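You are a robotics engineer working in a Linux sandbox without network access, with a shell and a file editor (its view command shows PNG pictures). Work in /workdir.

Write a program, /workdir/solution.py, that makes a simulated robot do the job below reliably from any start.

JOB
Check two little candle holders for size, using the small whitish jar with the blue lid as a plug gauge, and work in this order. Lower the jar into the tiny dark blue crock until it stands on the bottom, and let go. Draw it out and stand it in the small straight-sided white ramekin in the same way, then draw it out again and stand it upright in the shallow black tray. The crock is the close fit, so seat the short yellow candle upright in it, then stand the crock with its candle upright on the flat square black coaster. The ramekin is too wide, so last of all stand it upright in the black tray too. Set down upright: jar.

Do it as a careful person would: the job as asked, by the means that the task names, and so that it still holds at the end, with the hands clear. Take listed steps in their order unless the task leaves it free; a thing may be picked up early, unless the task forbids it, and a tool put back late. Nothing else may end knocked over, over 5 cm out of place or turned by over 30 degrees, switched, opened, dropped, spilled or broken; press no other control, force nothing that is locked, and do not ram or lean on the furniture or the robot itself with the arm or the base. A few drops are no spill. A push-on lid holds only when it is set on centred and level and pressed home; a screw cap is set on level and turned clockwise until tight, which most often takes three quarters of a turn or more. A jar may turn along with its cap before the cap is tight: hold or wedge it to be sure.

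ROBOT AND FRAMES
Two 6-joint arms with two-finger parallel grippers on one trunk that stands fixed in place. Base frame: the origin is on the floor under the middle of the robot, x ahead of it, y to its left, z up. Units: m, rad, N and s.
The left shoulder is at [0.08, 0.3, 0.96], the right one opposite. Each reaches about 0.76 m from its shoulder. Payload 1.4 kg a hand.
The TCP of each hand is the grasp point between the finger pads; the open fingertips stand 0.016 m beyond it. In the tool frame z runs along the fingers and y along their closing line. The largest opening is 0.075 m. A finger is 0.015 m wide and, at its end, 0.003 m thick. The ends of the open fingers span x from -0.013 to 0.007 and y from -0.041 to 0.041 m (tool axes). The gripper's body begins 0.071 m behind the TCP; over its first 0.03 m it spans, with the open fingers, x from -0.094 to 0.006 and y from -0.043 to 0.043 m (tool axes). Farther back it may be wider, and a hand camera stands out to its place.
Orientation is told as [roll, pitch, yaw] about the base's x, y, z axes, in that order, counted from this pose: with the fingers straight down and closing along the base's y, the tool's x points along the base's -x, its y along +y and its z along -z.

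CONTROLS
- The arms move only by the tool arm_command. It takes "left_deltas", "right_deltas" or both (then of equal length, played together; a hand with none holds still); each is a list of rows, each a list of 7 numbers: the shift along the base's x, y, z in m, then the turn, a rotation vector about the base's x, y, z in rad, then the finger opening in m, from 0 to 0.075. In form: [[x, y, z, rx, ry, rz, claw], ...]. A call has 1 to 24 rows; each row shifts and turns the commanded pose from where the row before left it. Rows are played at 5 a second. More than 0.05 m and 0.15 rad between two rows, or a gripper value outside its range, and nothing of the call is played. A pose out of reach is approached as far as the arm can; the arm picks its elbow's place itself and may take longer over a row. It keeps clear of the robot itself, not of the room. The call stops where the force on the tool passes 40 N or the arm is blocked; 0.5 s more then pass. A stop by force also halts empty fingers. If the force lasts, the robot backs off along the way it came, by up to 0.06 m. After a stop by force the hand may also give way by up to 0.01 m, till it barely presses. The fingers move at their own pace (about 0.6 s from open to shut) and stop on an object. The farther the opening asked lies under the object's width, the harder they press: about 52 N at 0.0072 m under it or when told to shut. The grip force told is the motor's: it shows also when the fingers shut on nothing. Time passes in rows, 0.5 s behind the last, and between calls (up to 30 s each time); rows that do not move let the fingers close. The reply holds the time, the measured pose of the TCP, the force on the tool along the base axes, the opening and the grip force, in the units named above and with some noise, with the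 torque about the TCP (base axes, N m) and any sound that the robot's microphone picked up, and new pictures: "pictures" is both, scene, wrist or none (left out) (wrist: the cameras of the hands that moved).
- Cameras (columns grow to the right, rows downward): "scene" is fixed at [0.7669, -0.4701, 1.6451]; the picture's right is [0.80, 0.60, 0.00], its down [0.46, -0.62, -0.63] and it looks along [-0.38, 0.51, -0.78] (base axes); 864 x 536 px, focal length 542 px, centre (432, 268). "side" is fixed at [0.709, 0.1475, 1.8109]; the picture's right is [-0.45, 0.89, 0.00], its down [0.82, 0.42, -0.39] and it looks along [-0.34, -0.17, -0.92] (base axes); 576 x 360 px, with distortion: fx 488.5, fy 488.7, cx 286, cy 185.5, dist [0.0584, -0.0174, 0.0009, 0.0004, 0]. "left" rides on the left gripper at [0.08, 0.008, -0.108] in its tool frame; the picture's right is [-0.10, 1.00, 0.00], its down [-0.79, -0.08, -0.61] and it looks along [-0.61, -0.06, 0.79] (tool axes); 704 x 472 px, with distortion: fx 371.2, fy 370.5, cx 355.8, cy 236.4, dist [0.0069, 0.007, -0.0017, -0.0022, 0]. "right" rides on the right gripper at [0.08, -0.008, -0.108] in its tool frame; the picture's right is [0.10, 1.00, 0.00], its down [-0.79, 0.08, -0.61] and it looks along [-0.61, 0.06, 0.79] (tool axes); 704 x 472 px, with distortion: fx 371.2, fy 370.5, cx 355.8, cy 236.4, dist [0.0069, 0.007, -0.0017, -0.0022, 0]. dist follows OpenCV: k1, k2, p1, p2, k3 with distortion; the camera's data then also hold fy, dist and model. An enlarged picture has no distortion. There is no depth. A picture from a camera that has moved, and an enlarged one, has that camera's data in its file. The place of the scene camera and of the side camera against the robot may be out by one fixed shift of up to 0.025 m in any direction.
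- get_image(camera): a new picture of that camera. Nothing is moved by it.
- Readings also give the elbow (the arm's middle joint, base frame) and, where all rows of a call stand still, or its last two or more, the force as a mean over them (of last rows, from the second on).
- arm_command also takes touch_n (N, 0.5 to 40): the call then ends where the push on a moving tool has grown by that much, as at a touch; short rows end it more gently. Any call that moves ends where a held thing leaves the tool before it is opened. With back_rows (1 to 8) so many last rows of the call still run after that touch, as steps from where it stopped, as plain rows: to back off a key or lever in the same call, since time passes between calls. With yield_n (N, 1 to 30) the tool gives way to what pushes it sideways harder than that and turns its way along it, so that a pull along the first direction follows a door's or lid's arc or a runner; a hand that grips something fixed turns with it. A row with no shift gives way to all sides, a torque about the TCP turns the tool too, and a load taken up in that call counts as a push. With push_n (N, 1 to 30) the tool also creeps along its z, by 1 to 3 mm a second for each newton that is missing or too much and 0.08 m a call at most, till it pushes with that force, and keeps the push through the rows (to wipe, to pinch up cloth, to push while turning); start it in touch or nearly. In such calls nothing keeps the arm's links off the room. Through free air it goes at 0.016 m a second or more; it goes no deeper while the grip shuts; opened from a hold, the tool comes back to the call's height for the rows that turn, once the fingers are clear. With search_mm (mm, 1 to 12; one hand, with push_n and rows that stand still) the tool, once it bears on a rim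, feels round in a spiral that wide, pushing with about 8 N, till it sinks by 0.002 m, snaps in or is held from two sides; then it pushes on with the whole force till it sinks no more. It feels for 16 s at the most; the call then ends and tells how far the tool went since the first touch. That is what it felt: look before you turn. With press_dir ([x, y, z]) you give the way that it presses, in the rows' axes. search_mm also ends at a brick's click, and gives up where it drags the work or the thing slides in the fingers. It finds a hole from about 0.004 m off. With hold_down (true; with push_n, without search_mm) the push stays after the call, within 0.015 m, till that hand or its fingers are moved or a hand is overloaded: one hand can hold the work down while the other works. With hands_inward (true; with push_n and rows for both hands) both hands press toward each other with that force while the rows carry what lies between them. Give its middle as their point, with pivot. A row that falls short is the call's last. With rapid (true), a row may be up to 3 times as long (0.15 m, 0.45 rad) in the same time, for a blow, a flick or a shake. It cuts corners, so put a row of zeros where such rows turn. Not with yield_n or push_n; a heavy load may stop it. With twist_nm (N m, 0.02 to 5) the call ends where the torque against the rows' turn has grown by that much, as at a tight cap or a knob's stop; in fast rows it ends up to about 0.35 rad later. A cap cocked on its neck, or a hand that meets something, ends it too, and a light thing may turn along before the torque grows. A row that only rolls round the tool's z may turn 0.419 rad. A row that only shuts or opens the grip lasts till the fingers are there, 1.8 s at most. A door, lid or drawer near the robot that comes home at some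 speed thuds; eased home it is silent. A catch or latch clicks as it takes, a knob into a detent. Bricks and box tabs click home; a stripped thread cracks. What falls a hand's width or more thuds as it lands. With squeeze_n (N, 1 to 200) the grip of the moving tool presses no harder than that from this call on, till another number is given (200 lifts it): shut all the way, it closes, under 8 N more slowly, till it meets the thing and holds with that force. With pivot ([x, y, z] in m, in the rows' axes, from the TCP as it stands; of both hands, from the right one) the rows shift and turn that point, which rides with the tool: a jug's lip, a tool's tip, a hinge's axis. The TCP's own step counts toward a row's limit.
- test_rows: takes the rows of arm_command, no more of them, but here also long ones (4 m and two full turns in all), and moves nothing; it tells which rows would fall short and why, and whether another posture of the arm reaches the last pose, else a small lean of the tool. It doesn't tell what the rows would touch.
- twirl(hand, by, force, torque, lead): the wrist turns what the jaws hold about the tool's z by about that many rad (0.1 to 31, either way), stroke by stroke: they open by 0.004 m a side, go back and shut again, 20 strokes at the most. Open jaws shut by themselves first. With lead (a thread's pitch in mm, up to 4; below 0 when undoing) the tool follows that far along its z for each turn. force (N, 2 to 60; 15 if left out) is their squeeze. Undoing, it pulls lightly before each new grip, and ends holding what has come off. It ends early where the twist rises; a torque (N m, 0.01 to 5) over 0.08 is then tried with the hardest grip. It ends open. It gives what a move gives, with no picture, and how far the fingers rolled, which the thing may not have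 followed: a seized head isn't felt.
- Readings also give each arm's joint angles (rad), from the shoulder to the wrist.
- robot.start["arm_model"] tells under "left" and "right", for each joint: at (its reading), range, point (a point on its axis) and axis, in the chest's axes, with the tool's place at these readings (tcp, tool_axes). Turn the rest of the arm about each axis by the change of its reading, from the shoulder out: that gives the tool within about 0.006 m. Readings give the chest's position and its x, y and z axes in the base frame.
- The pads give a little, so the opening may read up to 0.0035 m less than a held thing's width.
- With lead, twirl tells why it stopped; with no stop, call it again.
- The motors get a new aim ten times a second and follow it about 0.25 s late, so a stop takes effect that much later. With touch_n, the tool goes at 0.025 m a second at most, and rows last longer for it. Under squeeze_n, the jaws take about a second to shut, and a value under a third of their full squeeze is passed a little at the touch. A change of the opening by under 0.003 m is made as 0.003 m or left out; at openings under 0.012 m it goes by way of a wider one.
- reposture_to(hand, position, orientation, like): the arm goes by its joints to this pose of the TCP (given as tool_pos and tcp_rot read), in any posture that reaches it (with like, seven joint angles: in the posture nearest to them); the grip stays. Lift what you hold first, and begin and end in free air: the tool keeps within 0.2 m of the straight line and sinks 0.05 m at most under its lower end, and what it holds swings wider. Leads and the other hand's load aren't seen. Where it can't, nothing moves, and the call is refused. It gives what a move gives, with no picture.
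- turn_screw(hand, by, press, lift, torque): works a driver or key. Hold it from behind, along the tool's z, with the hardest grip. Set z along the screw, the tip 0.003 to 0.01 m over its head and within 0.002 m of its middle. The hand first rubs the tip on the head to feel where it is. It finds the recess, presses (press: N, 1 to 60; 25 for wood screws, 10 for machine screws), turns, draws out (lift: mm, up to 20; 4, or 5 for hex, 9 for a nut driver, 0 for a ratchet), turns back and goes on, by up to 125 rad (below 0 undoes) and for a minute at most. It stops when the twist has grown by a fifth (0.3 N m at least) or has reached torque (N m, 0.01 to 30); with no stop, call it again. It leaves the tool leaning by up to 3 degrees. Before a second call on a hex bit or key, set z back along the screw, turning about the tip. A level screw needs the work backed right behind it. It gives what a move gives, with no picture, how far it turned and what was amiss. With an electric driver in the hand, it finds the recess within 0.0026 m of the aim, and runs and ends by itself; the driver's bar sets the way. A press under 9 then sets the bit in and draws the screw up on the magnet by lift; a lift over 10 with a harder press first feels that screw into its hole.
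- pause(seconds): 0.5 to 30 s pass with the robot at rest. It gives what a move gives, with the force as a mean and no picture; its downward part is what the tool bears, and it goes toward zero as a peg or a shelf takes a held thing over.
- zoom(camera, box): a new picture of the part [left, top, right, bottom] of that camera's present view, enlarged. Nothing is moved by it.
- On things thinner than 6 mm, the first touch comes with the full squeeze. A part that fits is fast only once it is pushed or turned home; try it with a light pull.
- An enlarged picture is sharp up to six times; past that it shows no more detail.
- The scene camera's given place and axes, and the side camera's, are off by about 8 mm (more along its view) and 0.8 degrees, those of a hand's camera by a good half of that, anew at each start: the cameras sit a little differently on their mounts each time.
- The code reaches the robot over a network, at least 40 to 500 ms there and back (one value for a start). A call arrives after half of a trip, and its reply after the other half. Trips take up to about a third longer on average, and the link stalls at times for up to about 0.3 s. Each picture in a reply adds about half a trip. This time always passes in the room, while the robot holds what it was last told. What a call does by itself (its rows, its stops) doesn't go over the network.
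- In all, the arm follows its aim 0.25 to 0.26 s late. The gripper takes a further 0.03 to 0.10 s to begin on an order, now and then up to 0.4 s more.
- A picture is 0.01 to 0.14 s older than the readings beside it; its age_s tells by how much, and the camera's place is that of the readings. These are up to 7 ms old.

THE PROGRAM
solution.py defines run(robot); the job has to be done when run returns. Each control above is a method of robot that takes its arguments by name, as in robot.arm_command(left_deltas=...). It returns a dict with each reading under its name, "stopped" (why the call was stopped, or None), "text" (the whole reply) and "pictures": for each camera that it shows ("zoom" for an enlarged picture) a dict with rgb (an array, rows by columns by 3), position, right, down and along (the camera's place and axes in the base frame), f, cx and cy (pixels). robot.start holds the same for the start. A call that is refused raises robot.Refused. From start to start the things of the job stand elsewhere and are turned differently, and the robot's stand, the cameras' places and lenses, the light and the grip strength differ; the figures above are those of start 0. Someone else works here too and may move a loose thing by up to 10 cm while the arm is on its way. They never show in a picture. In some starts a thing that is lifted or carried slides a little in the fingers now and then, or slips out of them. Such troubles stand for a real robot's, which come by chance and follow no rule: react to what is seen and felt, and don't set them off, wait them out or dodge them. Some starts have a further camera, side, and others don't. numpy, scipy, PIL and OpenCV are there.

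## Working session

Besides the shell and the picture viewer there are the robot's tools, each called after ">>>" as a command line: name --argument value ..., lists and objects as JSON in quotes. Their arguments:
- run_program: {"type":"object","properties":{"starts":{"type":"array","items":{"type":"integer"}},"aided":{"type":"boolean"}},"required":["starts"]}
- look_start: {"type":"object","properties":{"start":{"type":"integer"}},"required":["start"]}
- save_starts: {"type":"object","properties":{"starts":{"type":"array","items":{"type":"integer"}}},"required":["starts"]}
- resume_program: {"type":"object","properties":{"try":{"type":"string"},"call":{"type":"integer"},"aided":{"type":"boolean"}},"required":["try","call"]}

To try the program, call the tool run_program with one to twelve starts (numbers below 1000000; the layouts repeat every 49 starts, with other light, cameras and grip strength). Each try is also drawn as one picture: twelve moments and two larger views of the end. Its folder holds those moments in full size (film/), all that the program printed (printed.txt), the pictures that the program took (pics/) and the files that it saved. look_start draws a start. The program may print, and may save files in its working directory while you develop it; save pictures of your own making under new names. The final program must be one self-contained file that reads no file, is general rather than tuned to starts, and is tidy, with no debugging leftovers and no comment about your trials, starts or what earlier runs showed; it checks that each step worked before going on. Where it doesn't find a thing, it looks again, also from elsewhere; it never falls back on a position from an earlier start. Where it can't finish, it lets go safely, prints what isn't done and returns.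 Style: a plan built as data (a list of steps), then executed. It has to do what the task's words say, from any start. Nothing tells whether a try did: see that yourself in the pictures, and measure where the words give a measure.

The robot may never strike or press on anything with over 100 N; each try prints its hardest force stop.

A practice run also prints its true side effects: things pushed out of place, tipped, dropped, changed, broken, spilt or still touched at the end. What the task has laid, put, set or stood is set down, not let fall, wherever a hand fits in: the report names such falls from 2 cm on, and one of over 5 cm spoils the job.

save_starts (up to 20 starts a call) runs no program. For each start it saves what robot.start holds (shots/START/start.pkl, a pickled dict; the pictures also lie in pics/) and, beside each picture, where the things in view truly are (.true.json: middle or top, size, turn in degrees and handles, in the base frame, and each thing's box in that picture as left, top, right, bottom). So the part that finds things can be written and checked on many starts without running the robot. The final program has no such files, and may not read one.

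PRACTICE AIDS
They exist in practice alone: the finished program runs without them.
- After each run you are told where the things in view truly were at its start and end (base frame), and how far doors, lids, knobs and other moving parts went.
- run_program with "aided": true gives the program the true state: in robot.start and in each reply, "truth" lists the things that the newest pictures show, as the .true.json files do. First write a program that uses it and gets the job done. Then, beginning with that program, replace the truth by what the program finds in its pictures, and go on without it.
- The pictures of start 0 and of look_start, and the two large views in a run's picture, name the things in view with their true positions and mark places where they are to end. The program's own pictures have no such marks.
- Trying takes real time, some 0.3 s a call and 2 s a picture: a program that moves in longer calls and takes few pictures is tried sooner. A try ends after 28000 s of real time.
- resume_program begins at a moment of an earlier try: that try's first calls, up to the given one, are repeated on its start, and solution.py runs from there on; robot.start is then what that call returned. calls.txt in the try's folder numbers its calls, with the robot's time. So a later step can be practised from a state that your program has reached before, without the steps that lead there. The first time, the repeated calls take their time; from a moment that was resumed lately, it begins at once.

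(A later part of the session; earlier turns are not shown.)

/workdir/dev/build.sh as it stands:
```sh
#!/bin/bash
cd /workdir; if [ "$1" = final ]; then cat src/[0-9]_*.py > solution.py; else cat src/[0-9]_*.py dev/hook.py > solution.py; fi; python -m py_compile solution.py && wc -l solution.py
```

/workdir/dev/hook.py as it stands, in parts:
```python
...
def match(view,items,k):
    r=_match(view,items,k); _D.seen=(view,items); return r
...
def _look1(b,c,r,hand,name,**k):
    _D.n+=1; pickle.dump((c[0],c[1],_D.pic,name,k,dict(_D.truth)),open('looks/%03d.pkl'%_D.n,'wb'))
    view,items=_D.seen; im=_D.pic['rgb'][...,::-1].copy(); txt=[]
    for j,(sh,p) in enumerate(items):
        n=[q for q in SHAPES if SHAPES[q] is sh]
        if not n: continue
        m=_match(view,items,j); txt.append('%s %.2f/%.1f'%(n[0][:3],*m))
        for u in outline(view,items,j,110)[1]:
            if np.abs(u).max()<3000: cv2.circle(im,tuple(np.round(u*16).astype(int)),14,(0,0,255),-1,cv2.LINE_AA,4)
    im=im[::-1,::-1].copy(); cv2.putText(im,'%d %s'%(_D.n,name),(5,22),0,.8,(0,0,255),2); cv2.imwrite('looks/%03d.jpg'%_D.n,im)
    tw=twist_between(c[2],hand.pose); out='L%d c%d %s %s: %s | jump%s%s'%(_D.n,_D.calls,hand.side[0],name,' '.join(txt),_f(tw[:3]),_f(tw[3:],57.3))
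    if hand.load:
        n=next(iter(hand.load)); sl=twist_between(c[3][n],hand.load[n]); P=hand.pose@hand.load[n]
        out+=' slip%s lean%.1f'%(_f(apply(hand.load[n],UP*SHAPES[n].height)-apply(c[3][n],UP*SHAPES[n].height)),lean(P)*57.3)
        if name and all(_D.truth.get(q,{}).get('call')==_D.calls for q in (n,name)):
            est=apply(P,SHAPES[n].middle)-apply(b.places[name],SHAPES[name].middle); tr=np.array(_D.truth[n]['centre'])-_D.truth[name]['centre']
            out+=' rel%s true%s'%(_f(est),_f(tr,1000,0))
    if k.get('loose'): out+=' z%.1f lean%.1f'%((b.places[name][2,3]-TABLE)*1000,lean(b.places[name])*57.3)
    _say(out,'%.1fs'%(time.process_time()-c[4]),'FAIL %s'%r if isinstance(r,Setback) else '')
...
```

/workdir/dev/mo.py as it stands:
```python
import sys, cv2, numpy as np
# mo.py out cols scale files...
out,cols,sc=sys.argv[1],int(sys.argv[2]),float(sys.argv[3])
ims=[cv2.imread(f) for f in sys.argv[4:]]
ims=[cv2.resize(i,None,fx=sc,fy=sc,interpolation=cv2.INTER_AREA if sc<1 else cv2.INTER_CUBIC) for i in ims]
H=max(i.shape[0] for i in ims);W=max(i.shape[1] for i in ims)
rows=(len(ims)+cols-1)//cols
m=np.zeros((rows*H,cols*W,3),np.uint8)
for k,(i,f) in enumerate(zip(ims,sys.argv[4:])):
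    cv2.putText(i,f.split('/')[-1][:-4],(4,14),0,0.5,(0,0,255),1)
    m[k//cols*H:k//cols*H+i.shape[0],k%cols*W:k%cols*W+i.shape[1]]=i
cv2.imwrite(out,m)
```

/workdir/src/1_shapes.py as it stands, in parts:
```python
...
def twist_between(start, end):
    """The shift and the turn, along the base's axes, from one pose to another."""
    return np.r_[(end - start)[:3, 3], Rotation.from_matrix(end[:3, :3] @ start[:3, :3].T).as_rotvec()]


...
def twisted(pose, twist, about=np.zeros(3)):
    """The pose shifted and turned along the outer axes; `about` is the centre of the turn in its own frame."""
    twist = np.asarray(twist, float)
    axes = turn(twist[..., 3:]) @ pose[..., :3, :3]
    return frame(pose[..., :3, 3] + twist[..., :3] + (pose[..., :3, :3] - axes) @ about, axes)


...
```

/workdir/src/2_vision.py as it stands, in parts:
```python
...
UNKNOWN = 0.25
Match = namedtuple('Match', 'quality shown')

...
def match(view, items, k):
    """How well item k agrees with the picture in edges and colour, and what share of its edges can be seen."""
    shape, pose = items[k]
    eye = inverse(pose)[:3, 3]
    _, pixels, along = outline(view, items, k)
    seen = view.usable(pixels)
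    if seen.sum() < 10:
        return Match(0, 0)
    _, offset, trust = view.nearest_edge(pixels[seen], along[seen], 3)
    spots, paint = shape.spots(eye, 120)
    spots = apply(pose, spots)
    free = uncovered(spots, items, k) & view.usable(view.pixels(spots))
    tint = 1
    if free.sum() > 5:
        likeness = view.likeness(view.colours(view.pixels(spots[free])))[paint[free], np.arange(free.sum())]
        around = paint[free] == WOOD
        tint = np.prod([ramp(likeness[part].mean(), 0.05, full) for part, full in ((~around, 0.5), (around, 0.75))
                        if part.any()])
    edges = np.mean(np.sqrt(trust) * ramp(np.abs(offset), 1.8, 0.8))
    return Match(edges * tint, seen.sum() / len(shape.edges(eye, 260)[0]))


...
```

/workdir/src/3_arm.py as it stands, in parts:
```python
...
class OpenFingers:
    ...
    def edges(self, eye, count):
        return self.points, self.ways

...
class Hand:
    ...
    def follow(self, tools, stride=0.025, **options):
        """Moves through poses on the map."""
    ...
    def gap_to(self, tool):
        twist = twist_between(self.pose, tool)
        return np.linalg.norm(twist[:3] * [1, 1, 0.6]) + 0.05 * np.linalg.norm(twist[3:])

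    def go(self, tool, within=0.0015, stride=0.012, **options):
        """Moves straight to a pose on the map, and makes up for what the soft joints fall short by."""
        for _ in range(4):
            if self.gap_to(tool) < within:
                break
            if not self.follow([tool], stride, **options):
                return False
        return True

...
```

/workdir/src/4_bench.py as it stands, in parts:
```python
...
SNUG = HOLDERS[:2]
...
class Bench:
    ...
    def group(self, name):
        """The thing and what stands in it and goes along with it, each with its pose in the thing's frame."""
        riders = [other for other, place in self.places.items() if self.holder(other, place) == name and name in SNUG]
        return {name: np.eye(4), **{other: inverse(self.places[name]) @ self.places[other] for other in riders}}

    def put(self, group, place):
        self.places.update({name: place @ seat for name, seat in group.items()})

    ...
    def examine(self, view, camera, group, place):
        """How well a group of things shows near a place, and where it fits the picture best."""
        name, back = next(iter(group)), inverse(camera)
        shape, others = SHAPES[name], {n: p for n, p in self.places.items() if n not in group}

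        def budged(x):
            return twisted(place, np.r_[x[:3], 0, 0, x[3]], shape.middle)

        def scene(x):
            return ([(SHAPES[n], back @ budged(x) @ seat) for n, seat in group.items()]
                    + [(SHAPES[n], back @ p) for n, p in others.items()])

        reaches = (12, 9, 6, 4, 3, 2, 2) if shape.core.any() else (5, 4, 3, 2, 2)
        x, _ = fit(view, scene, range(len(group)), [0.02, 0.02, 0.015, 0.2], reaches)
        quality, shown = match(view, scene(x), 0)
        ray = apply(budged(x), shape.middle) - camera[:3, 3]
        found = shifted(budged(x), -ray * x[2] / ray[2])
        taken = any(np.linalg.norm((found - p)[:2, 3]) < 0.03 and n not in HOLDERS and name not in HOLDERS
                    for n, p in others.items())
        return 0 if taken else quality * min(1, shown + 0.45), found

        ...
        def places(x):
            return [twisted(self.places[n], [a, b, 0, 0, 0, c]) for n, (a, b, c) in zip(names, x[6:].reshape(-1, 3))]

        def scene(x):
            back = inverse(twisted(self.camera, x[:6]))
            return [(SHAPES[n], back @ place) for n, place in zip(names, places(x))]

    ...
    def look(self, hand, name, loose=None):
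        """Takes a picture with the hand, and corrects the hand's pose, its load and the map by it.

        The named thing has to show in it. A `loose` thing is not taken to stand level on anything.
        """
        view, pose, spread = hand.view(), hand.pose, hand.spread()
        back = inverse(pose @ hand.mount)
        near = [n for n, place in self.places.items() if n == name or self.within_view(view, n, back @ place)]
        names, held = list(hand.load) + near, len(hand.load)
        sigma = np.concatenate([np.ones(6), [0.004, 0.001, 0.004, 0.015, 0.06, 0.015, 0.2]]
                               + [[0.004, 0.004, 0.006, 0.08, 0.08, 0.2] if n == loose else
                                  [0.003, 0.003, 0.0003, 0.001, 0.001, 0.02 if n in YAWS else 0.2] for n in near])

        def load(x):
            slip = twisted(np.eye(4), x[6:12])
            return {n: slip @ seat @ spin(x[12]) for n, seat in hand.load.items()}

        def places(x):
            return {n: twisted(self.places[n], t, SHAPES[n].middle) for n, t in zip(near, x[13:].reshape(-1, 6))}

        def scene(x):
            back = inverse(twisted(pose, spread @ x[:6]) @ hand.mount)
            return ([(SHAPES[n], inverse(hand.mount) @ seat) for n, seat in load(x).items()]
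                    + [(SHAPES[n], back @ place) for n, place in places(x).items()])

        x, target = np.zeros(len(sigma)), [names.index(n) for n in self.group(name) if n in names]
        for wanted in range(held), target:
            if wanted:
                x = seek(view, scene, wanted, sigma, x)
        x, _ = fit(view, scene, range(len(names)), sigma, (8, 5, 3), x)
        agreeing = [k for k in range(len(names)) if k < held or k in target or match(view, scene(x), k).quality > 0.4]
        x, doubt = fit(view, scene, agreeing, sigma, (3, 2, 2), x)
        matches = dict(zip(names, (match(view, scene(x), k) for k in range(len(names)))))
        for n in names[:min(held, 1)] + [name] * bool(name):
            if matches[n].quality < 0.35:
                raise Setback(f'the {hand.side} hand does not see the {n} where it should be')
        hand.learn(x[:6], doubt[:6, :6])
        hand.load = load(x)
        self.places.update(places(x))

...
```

```bash
cd /workdir/runs/006_start0; grep -v '^  c' dbg.txt | cut -c1-230; sed -n '/^L3 /,/^L13 /p' dbg.txt | grep '^  c\|^L' | cut -c1-90
```

```text
W c0 unseen [] moved [] maperr ram[4 17] cro[5 15] can[2 16] jar[3 17] tra[5 20] coa[3 13]
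W c3 unseen [] moved [] maperr ram[4 17] cro[5 15] can[2 16] jar[3 17] tra[5 20] coa[3 13]
MOVE right jar > crock [0 0 0] tilt 40 effort 0.2
W c7 unseen [] moved [] maperr ram[3 19] cro[4 17] can[1 18] jar[3 19] tra[4 23] coa[3 16]
L1 c8 r jar: ram 0.86/0.6 cro 0.84/1.0 can 0.97/1.0 jar 0.82/1.0 tra 0.77/0.6 coa 0.77/0.5 | jump[0.6 8.2 -4.2][-3.4 2.1 2.4] 0.7s 
MOVE right jar > crock [0 0 0] tilt 40 effort 0.2
W c10 unseen [] moved [] maperr ram[6 21] cro[2 19] can[0 18] jar[2 20] tra[4 21] coa[3 12]
L2 c11 r jar: ram 0.86/0.9 cro 0.92/1.0 jar 0.82/1.0 tra 0.78/0.8 | jump[2.5 3.2 -1.3][-0.4 0.1 0.1] 0.3s 
L3 c16 r jar: ram 0.76/0.9 cro 0.92/1.0 jar 0.85/1.0 tra 0.81/0.7 | jump[1.6 1.8 -0.8][-0.3 0.0 -0.1] 0.3s 
L4 c19 r jar: ram 0.71/0.8 cro 0.97/0.7 jar 0.82/1.0 tra 0.87/0.7 | jump[0.9 0.9 0.7][-0.2 -0.1 -0.1] 0.3s 
W c26 unseen ['candle'] moved [] maperr ram[6 20] cro[2 19] can[0 18] tra[2 16] coa[3 12]
L5 c27 r crock: jar 0.83/0.8 ram 0.96/0.5 cro 0.64/0.3 | jump[1.9 2.4 -2.3][-0.2 0.1 0.1] slip[0.5 0.4 0.1] lean0.8 rel[-56.4 -4.4 96.4] true[-58 -5 99] 0.3s 
L6 c32 r crock: jar 0.84/0.8 ram 0.98/0.4 cro 0.66/0.5 | jump[0.6 -0.2 0.2][-0.1 -0.1 0.0] slip[-0.0 0.0 0.0] lean0.1 rel[-23.1 -5.0 79.2] true[-25 -6 81] 0.3s 
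L7 c35 r crock: jar 0.82/0.8 ram 1.00/0.2 cro 0.87/0.5 | jump[0.6 -0.4 0.9][-0.0 -0.0 0.1] slip[-0.0 -0.0 0.0] lean0.2 rel[0.5 -1.6 71.9] true[-1 -2 74] 0.3s 
L8 c39 r crock: jar 0.82/0.7 ram 0.95/0.3 cro 0.81/0.6 | jump[1.2 -0.4 0.1][-0.1 -0.1 0.1] slip[-0.2 0.0 0.2] lean0.3 rel[2.3 -0.9 52.1] true[1 -1 54] 0.3s 
L9 c43 r crock: jar 0.76/0.5 ram 0.94/0.5 cro 0.83/0.7 | jump[1.2 0.2 1.8][-0.0 -0.0 0.1] slip[-0.1 0.0 -0.2] lean0.8 rel[0.7 0.5 26.0] true[-1 0 27] 0.3s 
L10 c47 r jar: ram 0.97/0.8 cro 0.85/0.8 jar 0.77/0.7 | jump[0.5 1.1 -0.4][-0.1 -0.1 0.1] z4.0 lean1.0 0.2s 
MOVE right jar > ramekin [0 0 0] tilt 40 effort 0.2
W c49 unseen ['candle'] moved [] maperr ram[3 19] cro[2 19] can[0 18] tra[2 16] coa[3 12] jar[1 20]
L11 c50 r jar: ram 0.93/0.9 cro 0.86/0.8 jar 0.71/0.7 | jump[1.0 0.1 0.9][-0.1 -0.1 0.0] 0.2s 
L12 c53 r jar: ram 0.93/0.6 cro 0.88/0.8 jar 0.59/0.7 | jump[1.1 -0.1 1.7][0.0 -0.1 0.1] 0.2s 
L13 c58 r jar: ram 0.91/0.5 cro 0.89/0.8 jar 0.60/0.7 | jump[1.1 0.7 0.8][-0.1 -0.1 0.1] 0.2s 
W c70 unseen [] moved [] maperr ram[3 20] cro[5 20] can[0 18] tra[2 16] coa[3 12]
L14 c71 r ramekin: jar 0.77/0.8 ram 0.75/0.5 cro 0.90/1.0 tra 0.80/0.4 | jump[1.5 0.1 -1.3][-0.0 0.0 0.2] slip[-2.8 0.0 3.9] lean2.0 rel[-52.2 -21.7 70.1] true[-52 -21 73] 0.4s 
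L15 c74 r ramekin: jar 0.79/0.8 ram 0.85/0.6 cro 0.86/0.9 tra 0.74/0.4 | jump[1.0 0.8 0.8][-0.1 -0.1 0.0] slip[-0.2 0.2 0.3] lean0.4 rel[-23.0 -8.1 68.1] true[-23 -8 72] 0.3s 
L16 c77 r ramekin: jar 0.74/0.8 ram 0.97/0.4 cro 0.88/0.8 tra 0.56/0.3 | jump[0.6 1.1 0.8][-0.1 -0.2 -0.0] slip[0.1 0.1 -0.1] lean0.2 rel[0.8 2.8 61.6] true[1 3 65] 0.4s 
L17 c81 r ramekin: jar 0.73/0.8 ram 0.94/0.6 cro 0.84/0.9 tra 0.78/0.3 | jump[0.6 1.0 0.0][-0.1 -0.1 0.0] slip[0.1 -0.1 -0.1] lean0.1 rel[1.4 1.7 42.6] true[1 2 46] 0.3s 
L18 c83 r ramekin: jar 0.70/0.7 ram 0.94/0.7 cro 0.86/0.9 tra 0.76/0.3 | jump[0.7 0.8 0.3][-0.0 -0.1 0.1] slip[0.2 0.0 -0.4] lean0.3 rel[-0.3 0.1 34.2] true[0 0 37] 0.3s 
L19 c87 r jar: ram 0.92/0.7 cro 0.86/0.9 tra 0.79/0.4 jar 0.84/0.8 | jump[0.4 0.3 0.4][-0.1 0.0 0.0] z6.1 lean1.1 0.3s 
MOVE left jar > tray [-45 -12 0] tilt 55 effort 1.0
W c92 unseen [] moved ['tray[2 11]'] maperr ram[4 20] cro[3 20] can[0 18] tra[4 23] coa[3 12] jar[2 20]
L20 c93 l jar: ram 0.73/0.8 cro 0.59/0.7 can 0.89/1.0 tra 0.48/0.2 coa 0.99/0.7 jar 0.90/0.8 | jump[1.1 23.8 -1.6][-1.0 0.5 -1.7] 0.7s 
MOVE left jar > tray [-65 12 0] tilt 55 effort 1.4
W c95 unseen [] moved [] maperr ram[4 18] cro[4 18] can[2 17] tra[3 24] coa[2 13] jar[1 21]
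L21 c96 l jar: ram 0.76/0.6 cro 0.66/0.6 coa 0.94/0.8 jar 0.70/0.8 | jump[0.2 -1.0 -2.2][0.4 0.1 -0.0] 0.3s 
L22 c101 l jar: ram 0.62/0.7 cro 0.60/0.6 coa 0.91/0.6 jar 0.76/0.8 | jump[-2.9 -0.5 0.4][0.4 -0.0 0.1] 0.3s 
L23 c104 l jar: ram 0.52/0.7 cro 0.50/0.5 coa 0.95/0.5 jar 0.60/0.7 | jump[-0.4 0.5 0.5][0.1 -0.3 0.1] 0.3s 
W c110 unseen [] moved [] maperr ram[8 17] cro[6 15] can[2 17] tra[3 24] coa[1 13]
L24 c111 l tray: jar 0.68/0.8 ram 0.81/0.9 cro 0.69/0.8 tra 0.94/0.2 | jump[-2.6 1.3 5.5][0.5 -0.6 0.1] slip[-0.6 0.3 1.5] lean1.3 rel[-31.8 -40.7 77.5] true[-30 -41 76] 0.4s 
L25 c116 l tray: jar 0.78/0.8 ram 0.86/0.6 cro 0.63/0.6 tra 0.88/0.2 | jump[0.1 0.7 1.3][0.1 -0.1 0.0] slip[-0.2 -0.1 0.5] lean0.1 rel[3.8 -52.0 65.6] true[5 -52 65] 0.4s 
L26 c119 l tray: jar 0.74/0.9 ram 0.82/0.4 cro 0.67/0.4 tra 0.85/0.3 | jump[0.7 -0.1 -0.0][0.1 0.1 -0.0] slip[0.2 0.2 -0.4] lean0.2 rel[26.0 -60.3 33.6] true[27 -59 33] 0.5s 
L27 c123 l jar: ram 0.86/0.7 cro 0.70/0.8 tra 1.00/0.2 jar 0.89/0.8 | jump[-1.0 -1.5 0.9][0.0 -0.0 -0.2] z5.3 lean0.7 0.3s 
MOVE right candle > crock [0 0 0] tilt 35 effort 0.1
W c128 unseen [] moved [] maperr ram[7 17] cro[6 15] can[2 17] tra[4 23] coa[1 13] jar[3 24]
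L28 c129 r candle: ram 0.82/1.0 cro 0.90/0.4 can 0.95/1.0 tra 0.91/0.7 coa 0.70/1.0 jar 0.74/0.3 | jump[-0.1 -1.7 1.0][-0.2 0.4 0.1] 0.5s 
L29 c132 r candle: ram 0.90/0.9 cro 0.91/0.1 can 0.86/1.0 tra 0.84/0.5 coa 0.77/0.7 jar 0.79/0.4 | jump[1.6 0.5 0.5][-0.2 -0.1 0.1] 0.5s 
L30 c137 r candle: ram 0.95/0.8 cro 0.97/0.1 can 0.70/1.0 tra 0.86/0.5 coa 0.82/0.6 jar 0.95/0.3 | jump[0.8 2.1 -0.8][-0.1 -0.2 0.2] 0.5s 
W c143 unseen [] moved [] maperr ram[6 17] cro[5 17] tra[3 20] coa[-1 14] jar[7 21]
L31 c144 r crock: can 0.84/0.8 ram 0.94/0.8 cro 0.70/0.4 | jump[1.3 0.2 0.4][-0.1 0.0 -0.0] slip[0.9 0.1 -0.8] lean1.5 rel[-57.6 -8.4 83.8] true[-58 -8 84] 0.3s 
L32 c146 r crock: can 0.86/0.8 ram 0.97/0.5 cro 0.72/0.6 | jump[0.9 0.1 1.1][-0.0 0.0 0.0] slip[0.3 0.0 -0.7] lean0.7 rel[-24.0 -5.5 67.6] true[-23 -5 68] 0.3s 
L33 c148 r crock: can 0.80/0.8 ram 0.97/0.4 cro 0.79/0.6 | jump[0.8 -0.7 0.5][-0.0 0.0 0.1] slip[-0.1 0.0 0.3] lean0.4 rel[0.8 -2.2 57.4] true[1 -2 58] 0.3s 
L34 c152 r crock: can 0.87/0.6 ram 0.95/0.4 cro 0.80/0.7 | jump[0.7 -0.4 -0.3][-0.1 0.0 -0.0] slip[-0.1 0.1 1.5] lean2.3 rel[1.4 -1.5 39.2] true[2 -2 40] 0.3s 
L35 c158 r candle: ram 0.94/0.8 cro 0.87/1.0 can 0.53/0.5 | jump[0.4 1.1 0.2][0.0 -0.2 0.2] z4.5 lean3.7 0.3s 
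MOVE right crock > coaster [0 0 0] tilt 30 effort 0.0
W c160 unseen [] moved [] maperr ram[4 18] cro[4 18] tra[3 20] coa[-1 14] jar[7 21] can[4 19]
L36 c161 r crock: ram 0.88/1.0 cro 0.87/1.0 can 0.11/0.5 | jump[1.1 1.4 2.1][-0.0 -0.2 0.3] 0.2s 
L37 c164 r crock: ram 0.87/0.8 cro 0.90/1.0 can 0.00/0.5 | jump[0.5 0.9 0.4][-0.0 0.1 0.0] 0.2s 
L38 c167 r crock: ram 0.84/0.5 cro 0.92/0.9 can 0.00/0.5 | jump[-0.1 -0.2 0.8][-0.0 -0.1 -0.1] 0.3s 
W c172 unseen [] moved [] maperr ram[4 17] tra[3 20] coa[-1 14] jar[7 21]
L39 c173 r coaster: cro 0.91/0.7 can 0.00/0.5 ram 0.91/1.0 coa 0.80/0.5 | jump[-3.0 0.2 0.8][-0.5 0.2 0.2] slip[-0.4 -0.0 0.5] lean1.0 rel[-65.2 0.1 55.9] true[-65 -1 53] 0.5s 
L40 c178 r coaster: cro 0.94/0.7 can 0.00/0.5 ram 0.90/1.0 coa 0.81/0.7 | jump[-0.9 -0.4 1.8][-0.2 -0.1 -0.2] slip[0.6 0.0 -0.8] lean0.2 rel[-26.6 -2.2 48.0] true[-23 -2 44] 0.4s 
L41 c181 r coaster: cro 0.93/0.7 can 0.01/0.5 ram 0.90/0.7 coa 0.73/0.6 | jump[0.5 -1.1 0.8][-0.0 -0.0 -0.0] slip[-0.3 0.1 0.3] lean0.2 rel[1.8 -2.5 38.9] true[5 -2 36] 0.4s 
L42 c185 r crock: ram 0.92/1.0 coa 0.68/0.7 cro 0.93/1.0 can 0.99/0.5 | jump[0.1 0.9 -0.8][0.1 0.1 0.1] z10.3 lean0.3 0.4s 
MOVE left ramekin > tray [45 0 0] tilt 50 effort 1.1
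W c189 unseen [] moved [] maperr ram[3 17] tra[3 20] coa[2 15] jar[7 21] cro[1 15] can[2 15]
L43 c190 l ramekin: ram 0.83/1.0 coa 0.68/0.6 cro 0.68/1.0 can 0.99/0.2 | jump[0.9 -0.3 -3.7][0.3 0.3 -0.1] 0.3s 
L44 c192 l ramekin: ram 0.76/1.0 coa 0.74/0.5 cro 0.73/1.0 can 0.00/0.0 | jump[-0.4 -1.5 0.3][0.3 -0.2 0.1] 0.3s 
L45 c196 l ramekin: ram 0.64/0.8 coa 0.75/0.4 cro 0.64/0.7 can 0.00/0.0 | jump[-0.5 -0.8 0.4][0.0 -0.1 0.0] 0.3s 
W c201 unseen [] moved [] maperr tra[3 20] coa[1 19] jar[7 21] cro[3 14] can[2 16]
L46 c202 l tray: ram 0.63/0.7 tra 0.65/0.7 jar 0.81/0.4 | jump[2.2 -0.1 2.8][-0.1 -0.7 0.3] slip[0.7 -0.1 -0.9] lean1.6 rel[-82.9 44.5 58.2] true[-86 46 56] 0.4s 
L47 c205 l tray: ram 0.62/0.7 tra 0.58/0.7 jar 0.79/0.6 | jump[-0.8 1.0 1.4][0.0 0.0 0.1] slip[-0.3 0.3 0.2] lean0.5 rel[-52.0 43.1 44.9] true[-53 45 43] 0.4s 
L48 c207 l tray: ram 0.64/0.7 tra 0.81/0.7 jar 0.79/0.4 | jump[-1.1 0.6 1.6][-0.2 0.4 -0.1] slip[0.0 -0.1 0.0] lean0.7 rel[-28.0 38.8 16.0] true[-27 39 13] 0.4s 
L49 c211 l ramekin: tra 0.65/0.8 jar 0.83/0.6 ram 0.69/1.0 | jump[0.8 -1.9 0.5][0.1 0.0 -0.2] z6.2 lean0.4 0.3s 
L3 c16 r jar: ram 0.76/0.9 cro 0.92/1.0 jar 0.85/1.0 tra 0.81/0.7 | jump[1.6 1.8 -0.8][-0.
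  c17 t34 r n3 d[18.3 9.6 -14.9] got[15.7 7.7 -17.3] F[-5 -1 -1] o75.0 g0 
  c18 t35 r n1 d[2.6 2.2 2.6] got[3.6 1.9 3.5] F[-5 -2 -2] o75.0 g0 
L4 c19 r jar: ram 0.71/0.8 cro 0.97/0.7 jar 0.82/1.0 tra 0.87/0.7 | jump[0.9 0.9 0.7][-0.2
  c20 t36 r n1 d[-2.3 -0.5 -1.7] got[0.7 0.8 1.3] F[2 1 1] o75.0 g0 
  c21 t37 r n1 d[-2.5 -1.0 -2.4] got[-2.7 0.0 -4.8] F[6 3 2] o75.0 g0 
  c22 t40 r n6 d[0.0 0.0 0.0] got[-0.2 -0.9 -0.8] F[-1 -1 1] o40.9 g31 
  c23 t41 r n2 d[-0.3 -0.2 18.0] got[-4.6 -2.3 6.0] F[3 2 -4] o40.9 g30 
  c24 t42 r n2 d[4.4 2.2 12.0] got[3.3 1.9 11.1] F[1 1 -2] o40.9 g30 
  c25 t47 r n20 d[89.3 -123.5 63.1] got[90.4 -119.7 72.1] F[-5 -1 -4] o40.9 g30 
L5 c27 r crock: jar 0.83/0.8 ram 0.96/0.5 cro 0.64/0.3 | jump[1.9 2.4 -2.3][-0.2 0.1 0.1] 
  c28 t49 r n4 d[32.7 -0.5 -17.8] got[29.2 -1.9 -20.1] F[-9 -2 -5] o40.9 g30 
  c29 t50 r n1 d[4.1 1.7 2.6] got[6.4 1.3 4.7] F[-10 -1 -6] o40.9 g30 
  c30 t51 r n1 d[-2.2 0.4 -2.1] got[0.4 0.2 0.3] F[-3 1 -2] o40.9 g31 
  c31 t51 r n1 d[-2.6 0.2 -2.4] got[-1.7 0.0 -1.5] F[3 0 1] o40.9 g30 
L6 c32 r crock: jar 0.84/0.8 ram 0.98/0.4 cro 0.66/0.5 | jump[0.6 -0.2 0.2][-0.1 -0.1 0.0]
  c33 t53 r n3 d[23.4 4.6 -8.7] got[21.3 4.6 -11.4] F[-7 -1 -5] o40.9 g30 
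  c34 t54 r n1 d[2.6 0.3 3.1] got[2.6 -0.1 4.1] F[-0 0 -1] o40.9 g30 
L7 c35 r crock: jar 0.82/0.8 ram 1.00/0.2 cro 0.87/0.5 | jump[0.6 -0.4 0.9][-0.0 -0.0 0.1]
  c36 t56 r n2 d[-0.2 1.6 -18.9] got[1.3 0.5 -24.1] F[4 0 2] o40.9 g30 
  c37 t57 r n1 d[-1.1 1.5 5.6] got[-1.2 1.1 -0.7] F[7 1 0] o40.9 g31 
  c38 t58 r n1 d[0.1 0.4 6.3] got[0.6 0.3 5.3] F[11 1 1] o40.9 g30 
L8 c39 r crock: jar 0.82/0.7 ram 0.95/0.3 cro 0.81/0.6 | jump[1.2 -0.4 0.1][-0.1 -0.1 0.1]
  c40 t59 r n2 d[-1.8 1.0 -14.1] got[-1.9 0.9 -12.2] F[-2 -1 -3] o40.9 g31 
  c41 t60 r n2 d[1.5 0.3 -15.4] got[0.7 0.4 -12.4] F[5 -0 0] o40.9 g31 
  c42 t61 r n1 d[0.8 -0.0 -3.0] got[0.3 0.3 -2.1] F[4 1 0] o40.9 g30 
L9 c43 r crock: jar 0.76/0.5 ram 0.94/0.5 cro 0.83/0.7 | jump[1.2 0.2 1.8][-0.0 -0.0 0.1] 
  c44 t63 r n4 d[-0.9 -0.6 -13.0] got[-0.2 -0.7 -11.2] F[6 2 2] o40.9 g30 
  c45 t65 r n4 d[0.0 0.0 0.0] got[1.4 0.5 1.4] F[2 0 0] o74.7 g0 
  c46 t67 r n7 d[-56.6 -9.5 42.5] got[-50.7 -7.9 47.9] F[6 1 1] o74.7 g0 
L10 c47 r jar: ram 0.97/0.8 cro 0.85/0.8 jar 0.77/0.7 | jump[0.5 1.1 -0.4][-0.1 -0.1 0.1] 
  c48 t72 r n20 d[-10.4 -2.8 -0.5] got[-14.3 -2.4 -4.6] F[0 -1 -2] o74.7 g0 
L11 c50 r jar: ram 0.93/0.9 cro 0.86/0.8 jar 0.71/0.7 | jump[1.0 0.1 0.9][-0.1 -0.1 0.0] 0
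  c51 t74 r n4 d[36.9 5.5 -25.8] got[32.3 4.9 -18.2] F[-7 -1 -1] o74.7 g0 
  c52 t75 r n1 d[5.3 0.8 -7.1] got[5.9 0.6 -8.5] F[-5 -1 -2] o74.7 g0 
L12 c53 r jar: ram 0.93/0.6 cro 0.88/0.8 jar 0.59/0.7 | jump[1.1 -0.1 1.7][0.0 -0.1 0.1] 0
  c54 t76 r n3 d[23.1 4.7 -15.0] got[25.0 4.3 -11.4] F[2 -1 1] o74.7 g0 
  c55 t77 r n1 d[-1.1 0.8 -2.8] got[0.3 0.8 -1.7] F[3 -1 2] o74.7 g0 
  c56 t78 r n1 d[-1.4 0.0 -1.1] got[-0.1 0.2 -0.2] F[-1 0 0] o74.7 g0 
  c57 t79 r n1 d[-1.2 -0.2 -0.9] got[-2.0 -0.4 -1.6] F[-5 -2 -1] o74.7 g0 
L13 c58 r jar: ram 0.91/0.5 cro 0.89/0.8 jar 0.60/0.7 | jump[1.1 0.7 0.8][-0.1 -0.1 0.1] 0
```

View /workdir/runs/006_start0/film.png

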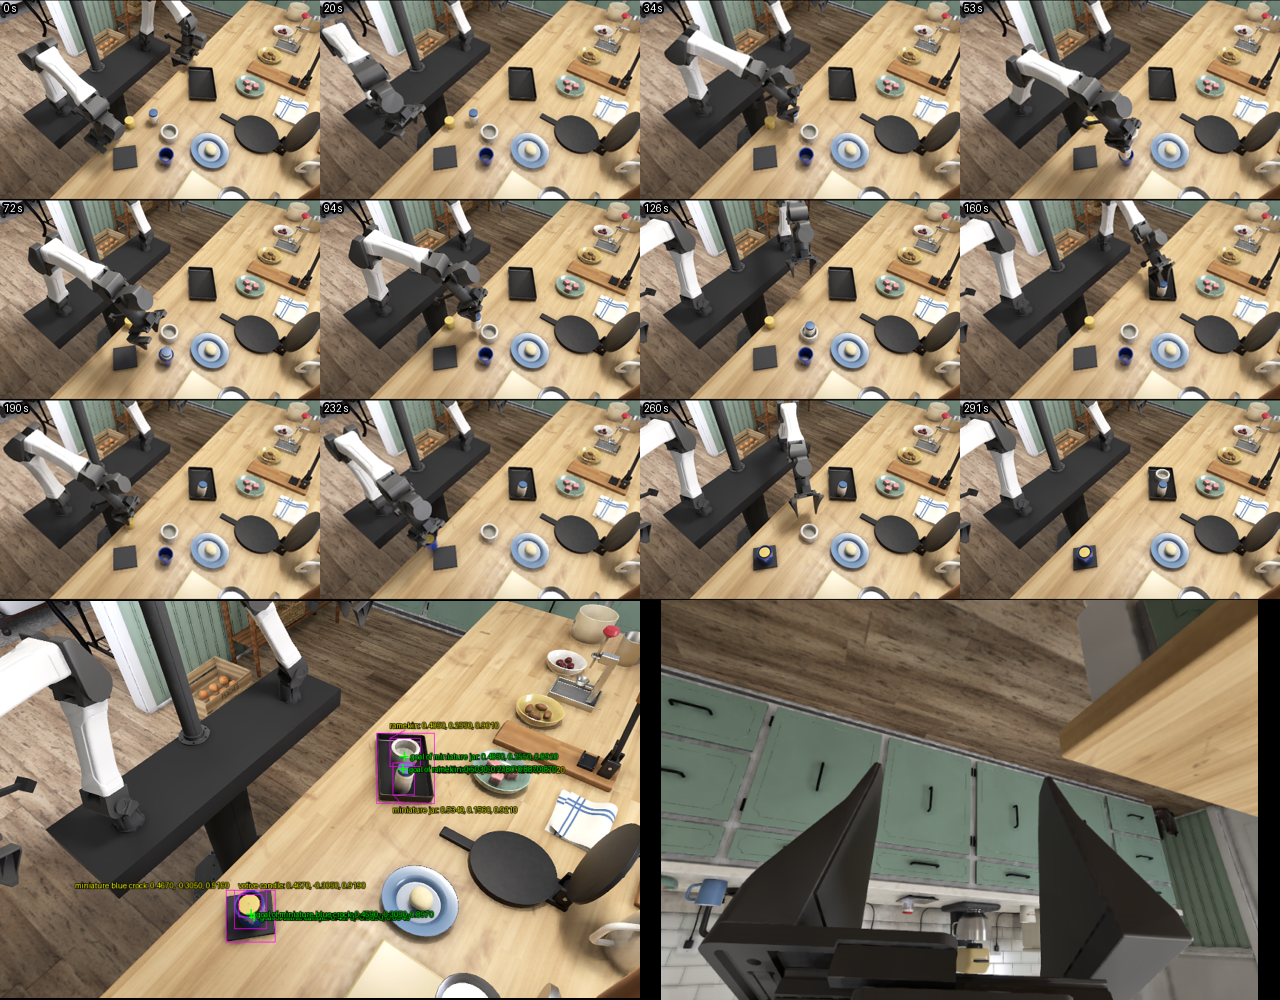

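```bash
cd /workdir/runs/006_start0/looks; python ../../../dev/mo.py ../../../dev/a.png 3 0.85 034.jpg 035.jpg 036.jpg 041.jpg 042.jpg 018.jpg 013.jpg 045.jpg 007.jpg; sed -n '/^L33 /,/^L36 /p' ../dbg.txt | grep '^  c' | cut -c1-90; python - <<'E'
import pickle
for k in (34,35,36,38,41,42):
    t=pickle.load(open('%03d.pkl'%k,'rb'))[5]; print(k,t['candle'],t['crock']['centre'])
E
```

```text
  c149 t203 r n2 d[-0.7 2.4 -16.8] got[-0.3 0.9 -23.9] F[10 2 3] o38.7 g30 
  c150 t204 r n1 d[0.1 1.7 7.7] got[0.5 0.6 4.3] F[10 -0 2] o38.7 g31 
  c151 t204 r n1 d[-0.4 1.1 3.4] got[0.2 0.5 3.7] F[7 0 1] o38.7 g32 
  c153 t206 r n2 d[-2.6 1.4 -13.4] got[-4.0 1.4 -13.6] F[2 0 -0] o38.7 g31 
  c154 t207 r n1 d[1.9 0.1 0.7] got[2.2 0.5 1.3] F[5 1 2] o38.7 g31 
  c155 t208 r n3 d[-0.1 -0.3 -9.6] got[0.2 0.0 -3.7] F[5 0 1] o38.7 g31 
  c156 t210 r n4 d[0.0 0.0 0.0] got[0.5 0.5 -0.3] F[5 -0 1] o74.7 g0 
  c157 t212 r n7 d[-55.5 -9.5 44.4] got[-51.0 -8.7 46.3] F[5 2 3] o74.7 g0 
  c159 t217 r n20 d[-9.6 -3.0 -32.5] got[-15.4 -2.9 -26.3] F[-6 0 -2] o74.7 g0 
34 {'name': 'votive candle', 'centre': [0.592, -0.22, 0.948], 'size': [0.04, 0.04, 0.05], 'yaw': -178.0, 'tilt': 0, 'foot_top_z': [0.923, 0.974], 'call': 152} [0.59, -0.218, 0.908]
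35 {'name': 'votive candle', 'centre': [0.591, -0.218, 0.911], 'size': [0.04, 0.04, 0.05], 'yaw': -175.0, 'tilt': 0, 'foot_top_z': [0.886, 0.936], 'call': 158} [0.591, -0.218, 0.908]
36 {'name': 'votive candle', 'centre': [0.591, -0.218, 0.911], 'size': [0.04, 0.04, 0.05], 'yaw': -175.0, 'tilt': 0, 'foot_top_z': [0.886, 0.936], 'call': 161} [0.591, -0.218, 0.908]
38 {'name': 'votive candle', 'centre': [0.591, -0.218, 0.911], 'size': [0.04, 0.04, 0.05], 'yaw': -175.0, 'tilt': 0, 'foot_top_z': [0.886, 0.936], 'call': 167} [0.591, -0.218, 0.908]
41 {'name': 'votive candle', 'centre': [0.463, -0.308, 0.923], 'size': [0.04, 0.04, 0.05], 'yaw': 176.0, 'tilt': 1, 'foot_top_z': [0.898, 0.948], 'call': 181} [0.464, -0.307, 0.92]
42 {'name': 'votive candle', 'centre': [0.467, -0.305, 0.919], 'size': [0.04, 0.04, 0.05], 'yaw': 176.0, 'tilt': 0, 'foot_top_z': [0.894, 0.944], 'call': 185} [0.467, -0.305, 0.916]
```

View /workdir/dev/a.png

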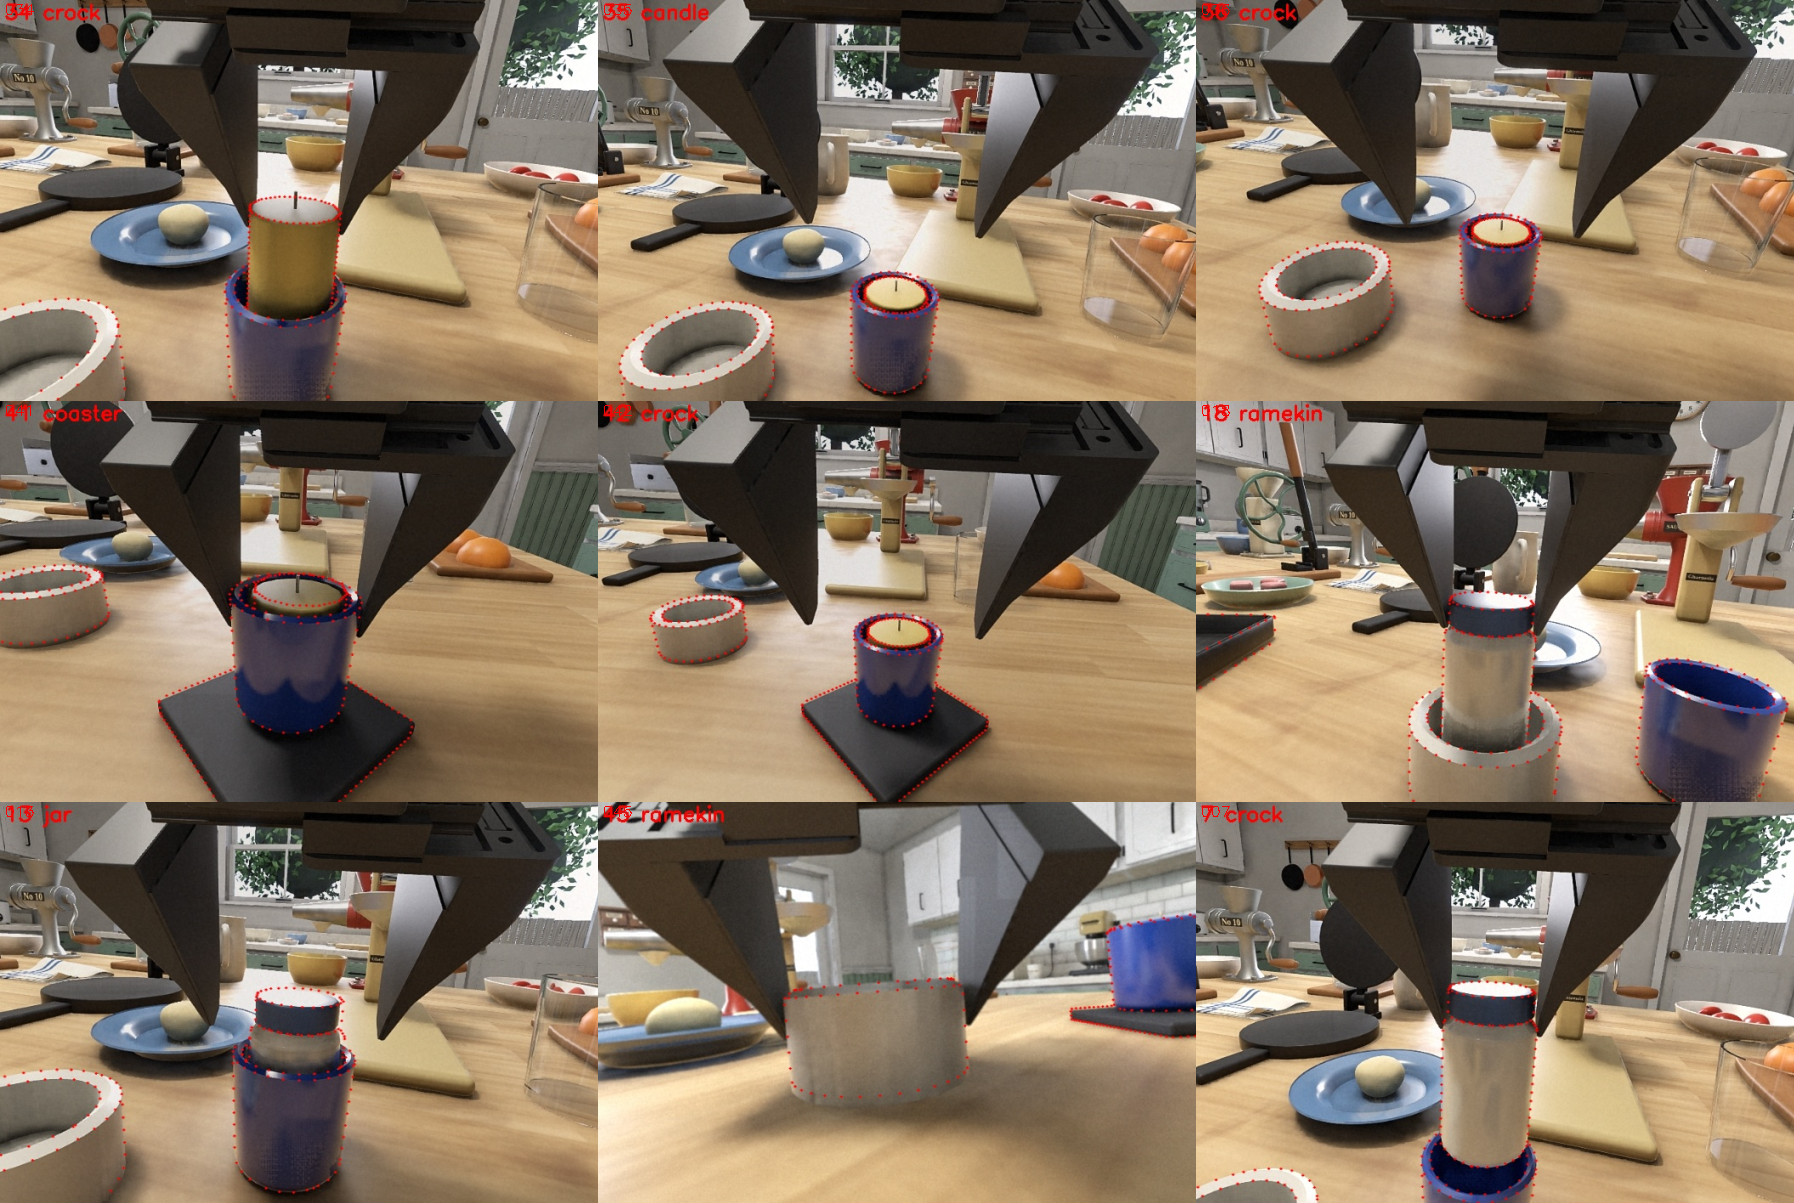

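```bash
cd /workdir; python - <<'E'
s=open('src/2_vision.py').read()
s=s.replace("Match = namedtuple('Match', 'quality shown')","Match = namedtuple('Match', 'quality shown edges')")
s=s.replace("return Match(0, 0)","return Match(0, 0, 0)")
s=s.replace("len(shape.edges(eye, 260)[0]))","len(shape.edges(eye, 260)[0]), edges)")
open('src/2_vision.py','w').write(s)
s=open('src/4_bench.py').read()
s=s.replace("quality, shown = match(view, scene(x), 0)","quality, shown, _ = match(view, scene(x), 0)")
s=s.replace("if matches[n].quality < 0.35:","if max(matches[n].quality, 0.6 * matches[n].edges) < 0.35:")
s=s.replace("[names.index(n) for n in self.group(name) if n in names]","[names.index(n) for n in self.group(root) if n in names]")
s=s.replace("        names, held = list(hand.load)","        root = self.carrier(name)\n        names, held = list(hand.load)")
s=s.replace('''    def put(self''','''    def carrier(self, name):
        """The thing itself, or the holder that it stands snugly in."""
        holder = self.holder(name, self.places[name]) if name else None
        return holder if holder in SNUG else name

    def put(self''')
open('src/4_bench.py','w').write(s)
s=open('src/3_arm.py').read()
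s=s.replace('''        for _ in range(4):
            if self.gap_to(tool) < within:
''','''        twist = twist_between(self.pose, tool)
        share = max(1 - 0.008 / max(np.linalg.norm(twist[:3]), 1e-6), 0.5)
        if self.gap_to(tool) > 0.004 and not self.follow([twisted(self.pose, twist * share)], stride, **options):
            return False
        for _ in range(4):
            if self.gap_to(tool) < within:
''')
open('src/3_arm.py','w').write(s)
s=open('dev/hook.py').read()
s=s.replace("(n[0][:3],*m)","(n[0][:3],*m[:2])")
open('dev/hook.py','w').write(s)
E
dev/build.sh
```

```text
1266 solution.py
```

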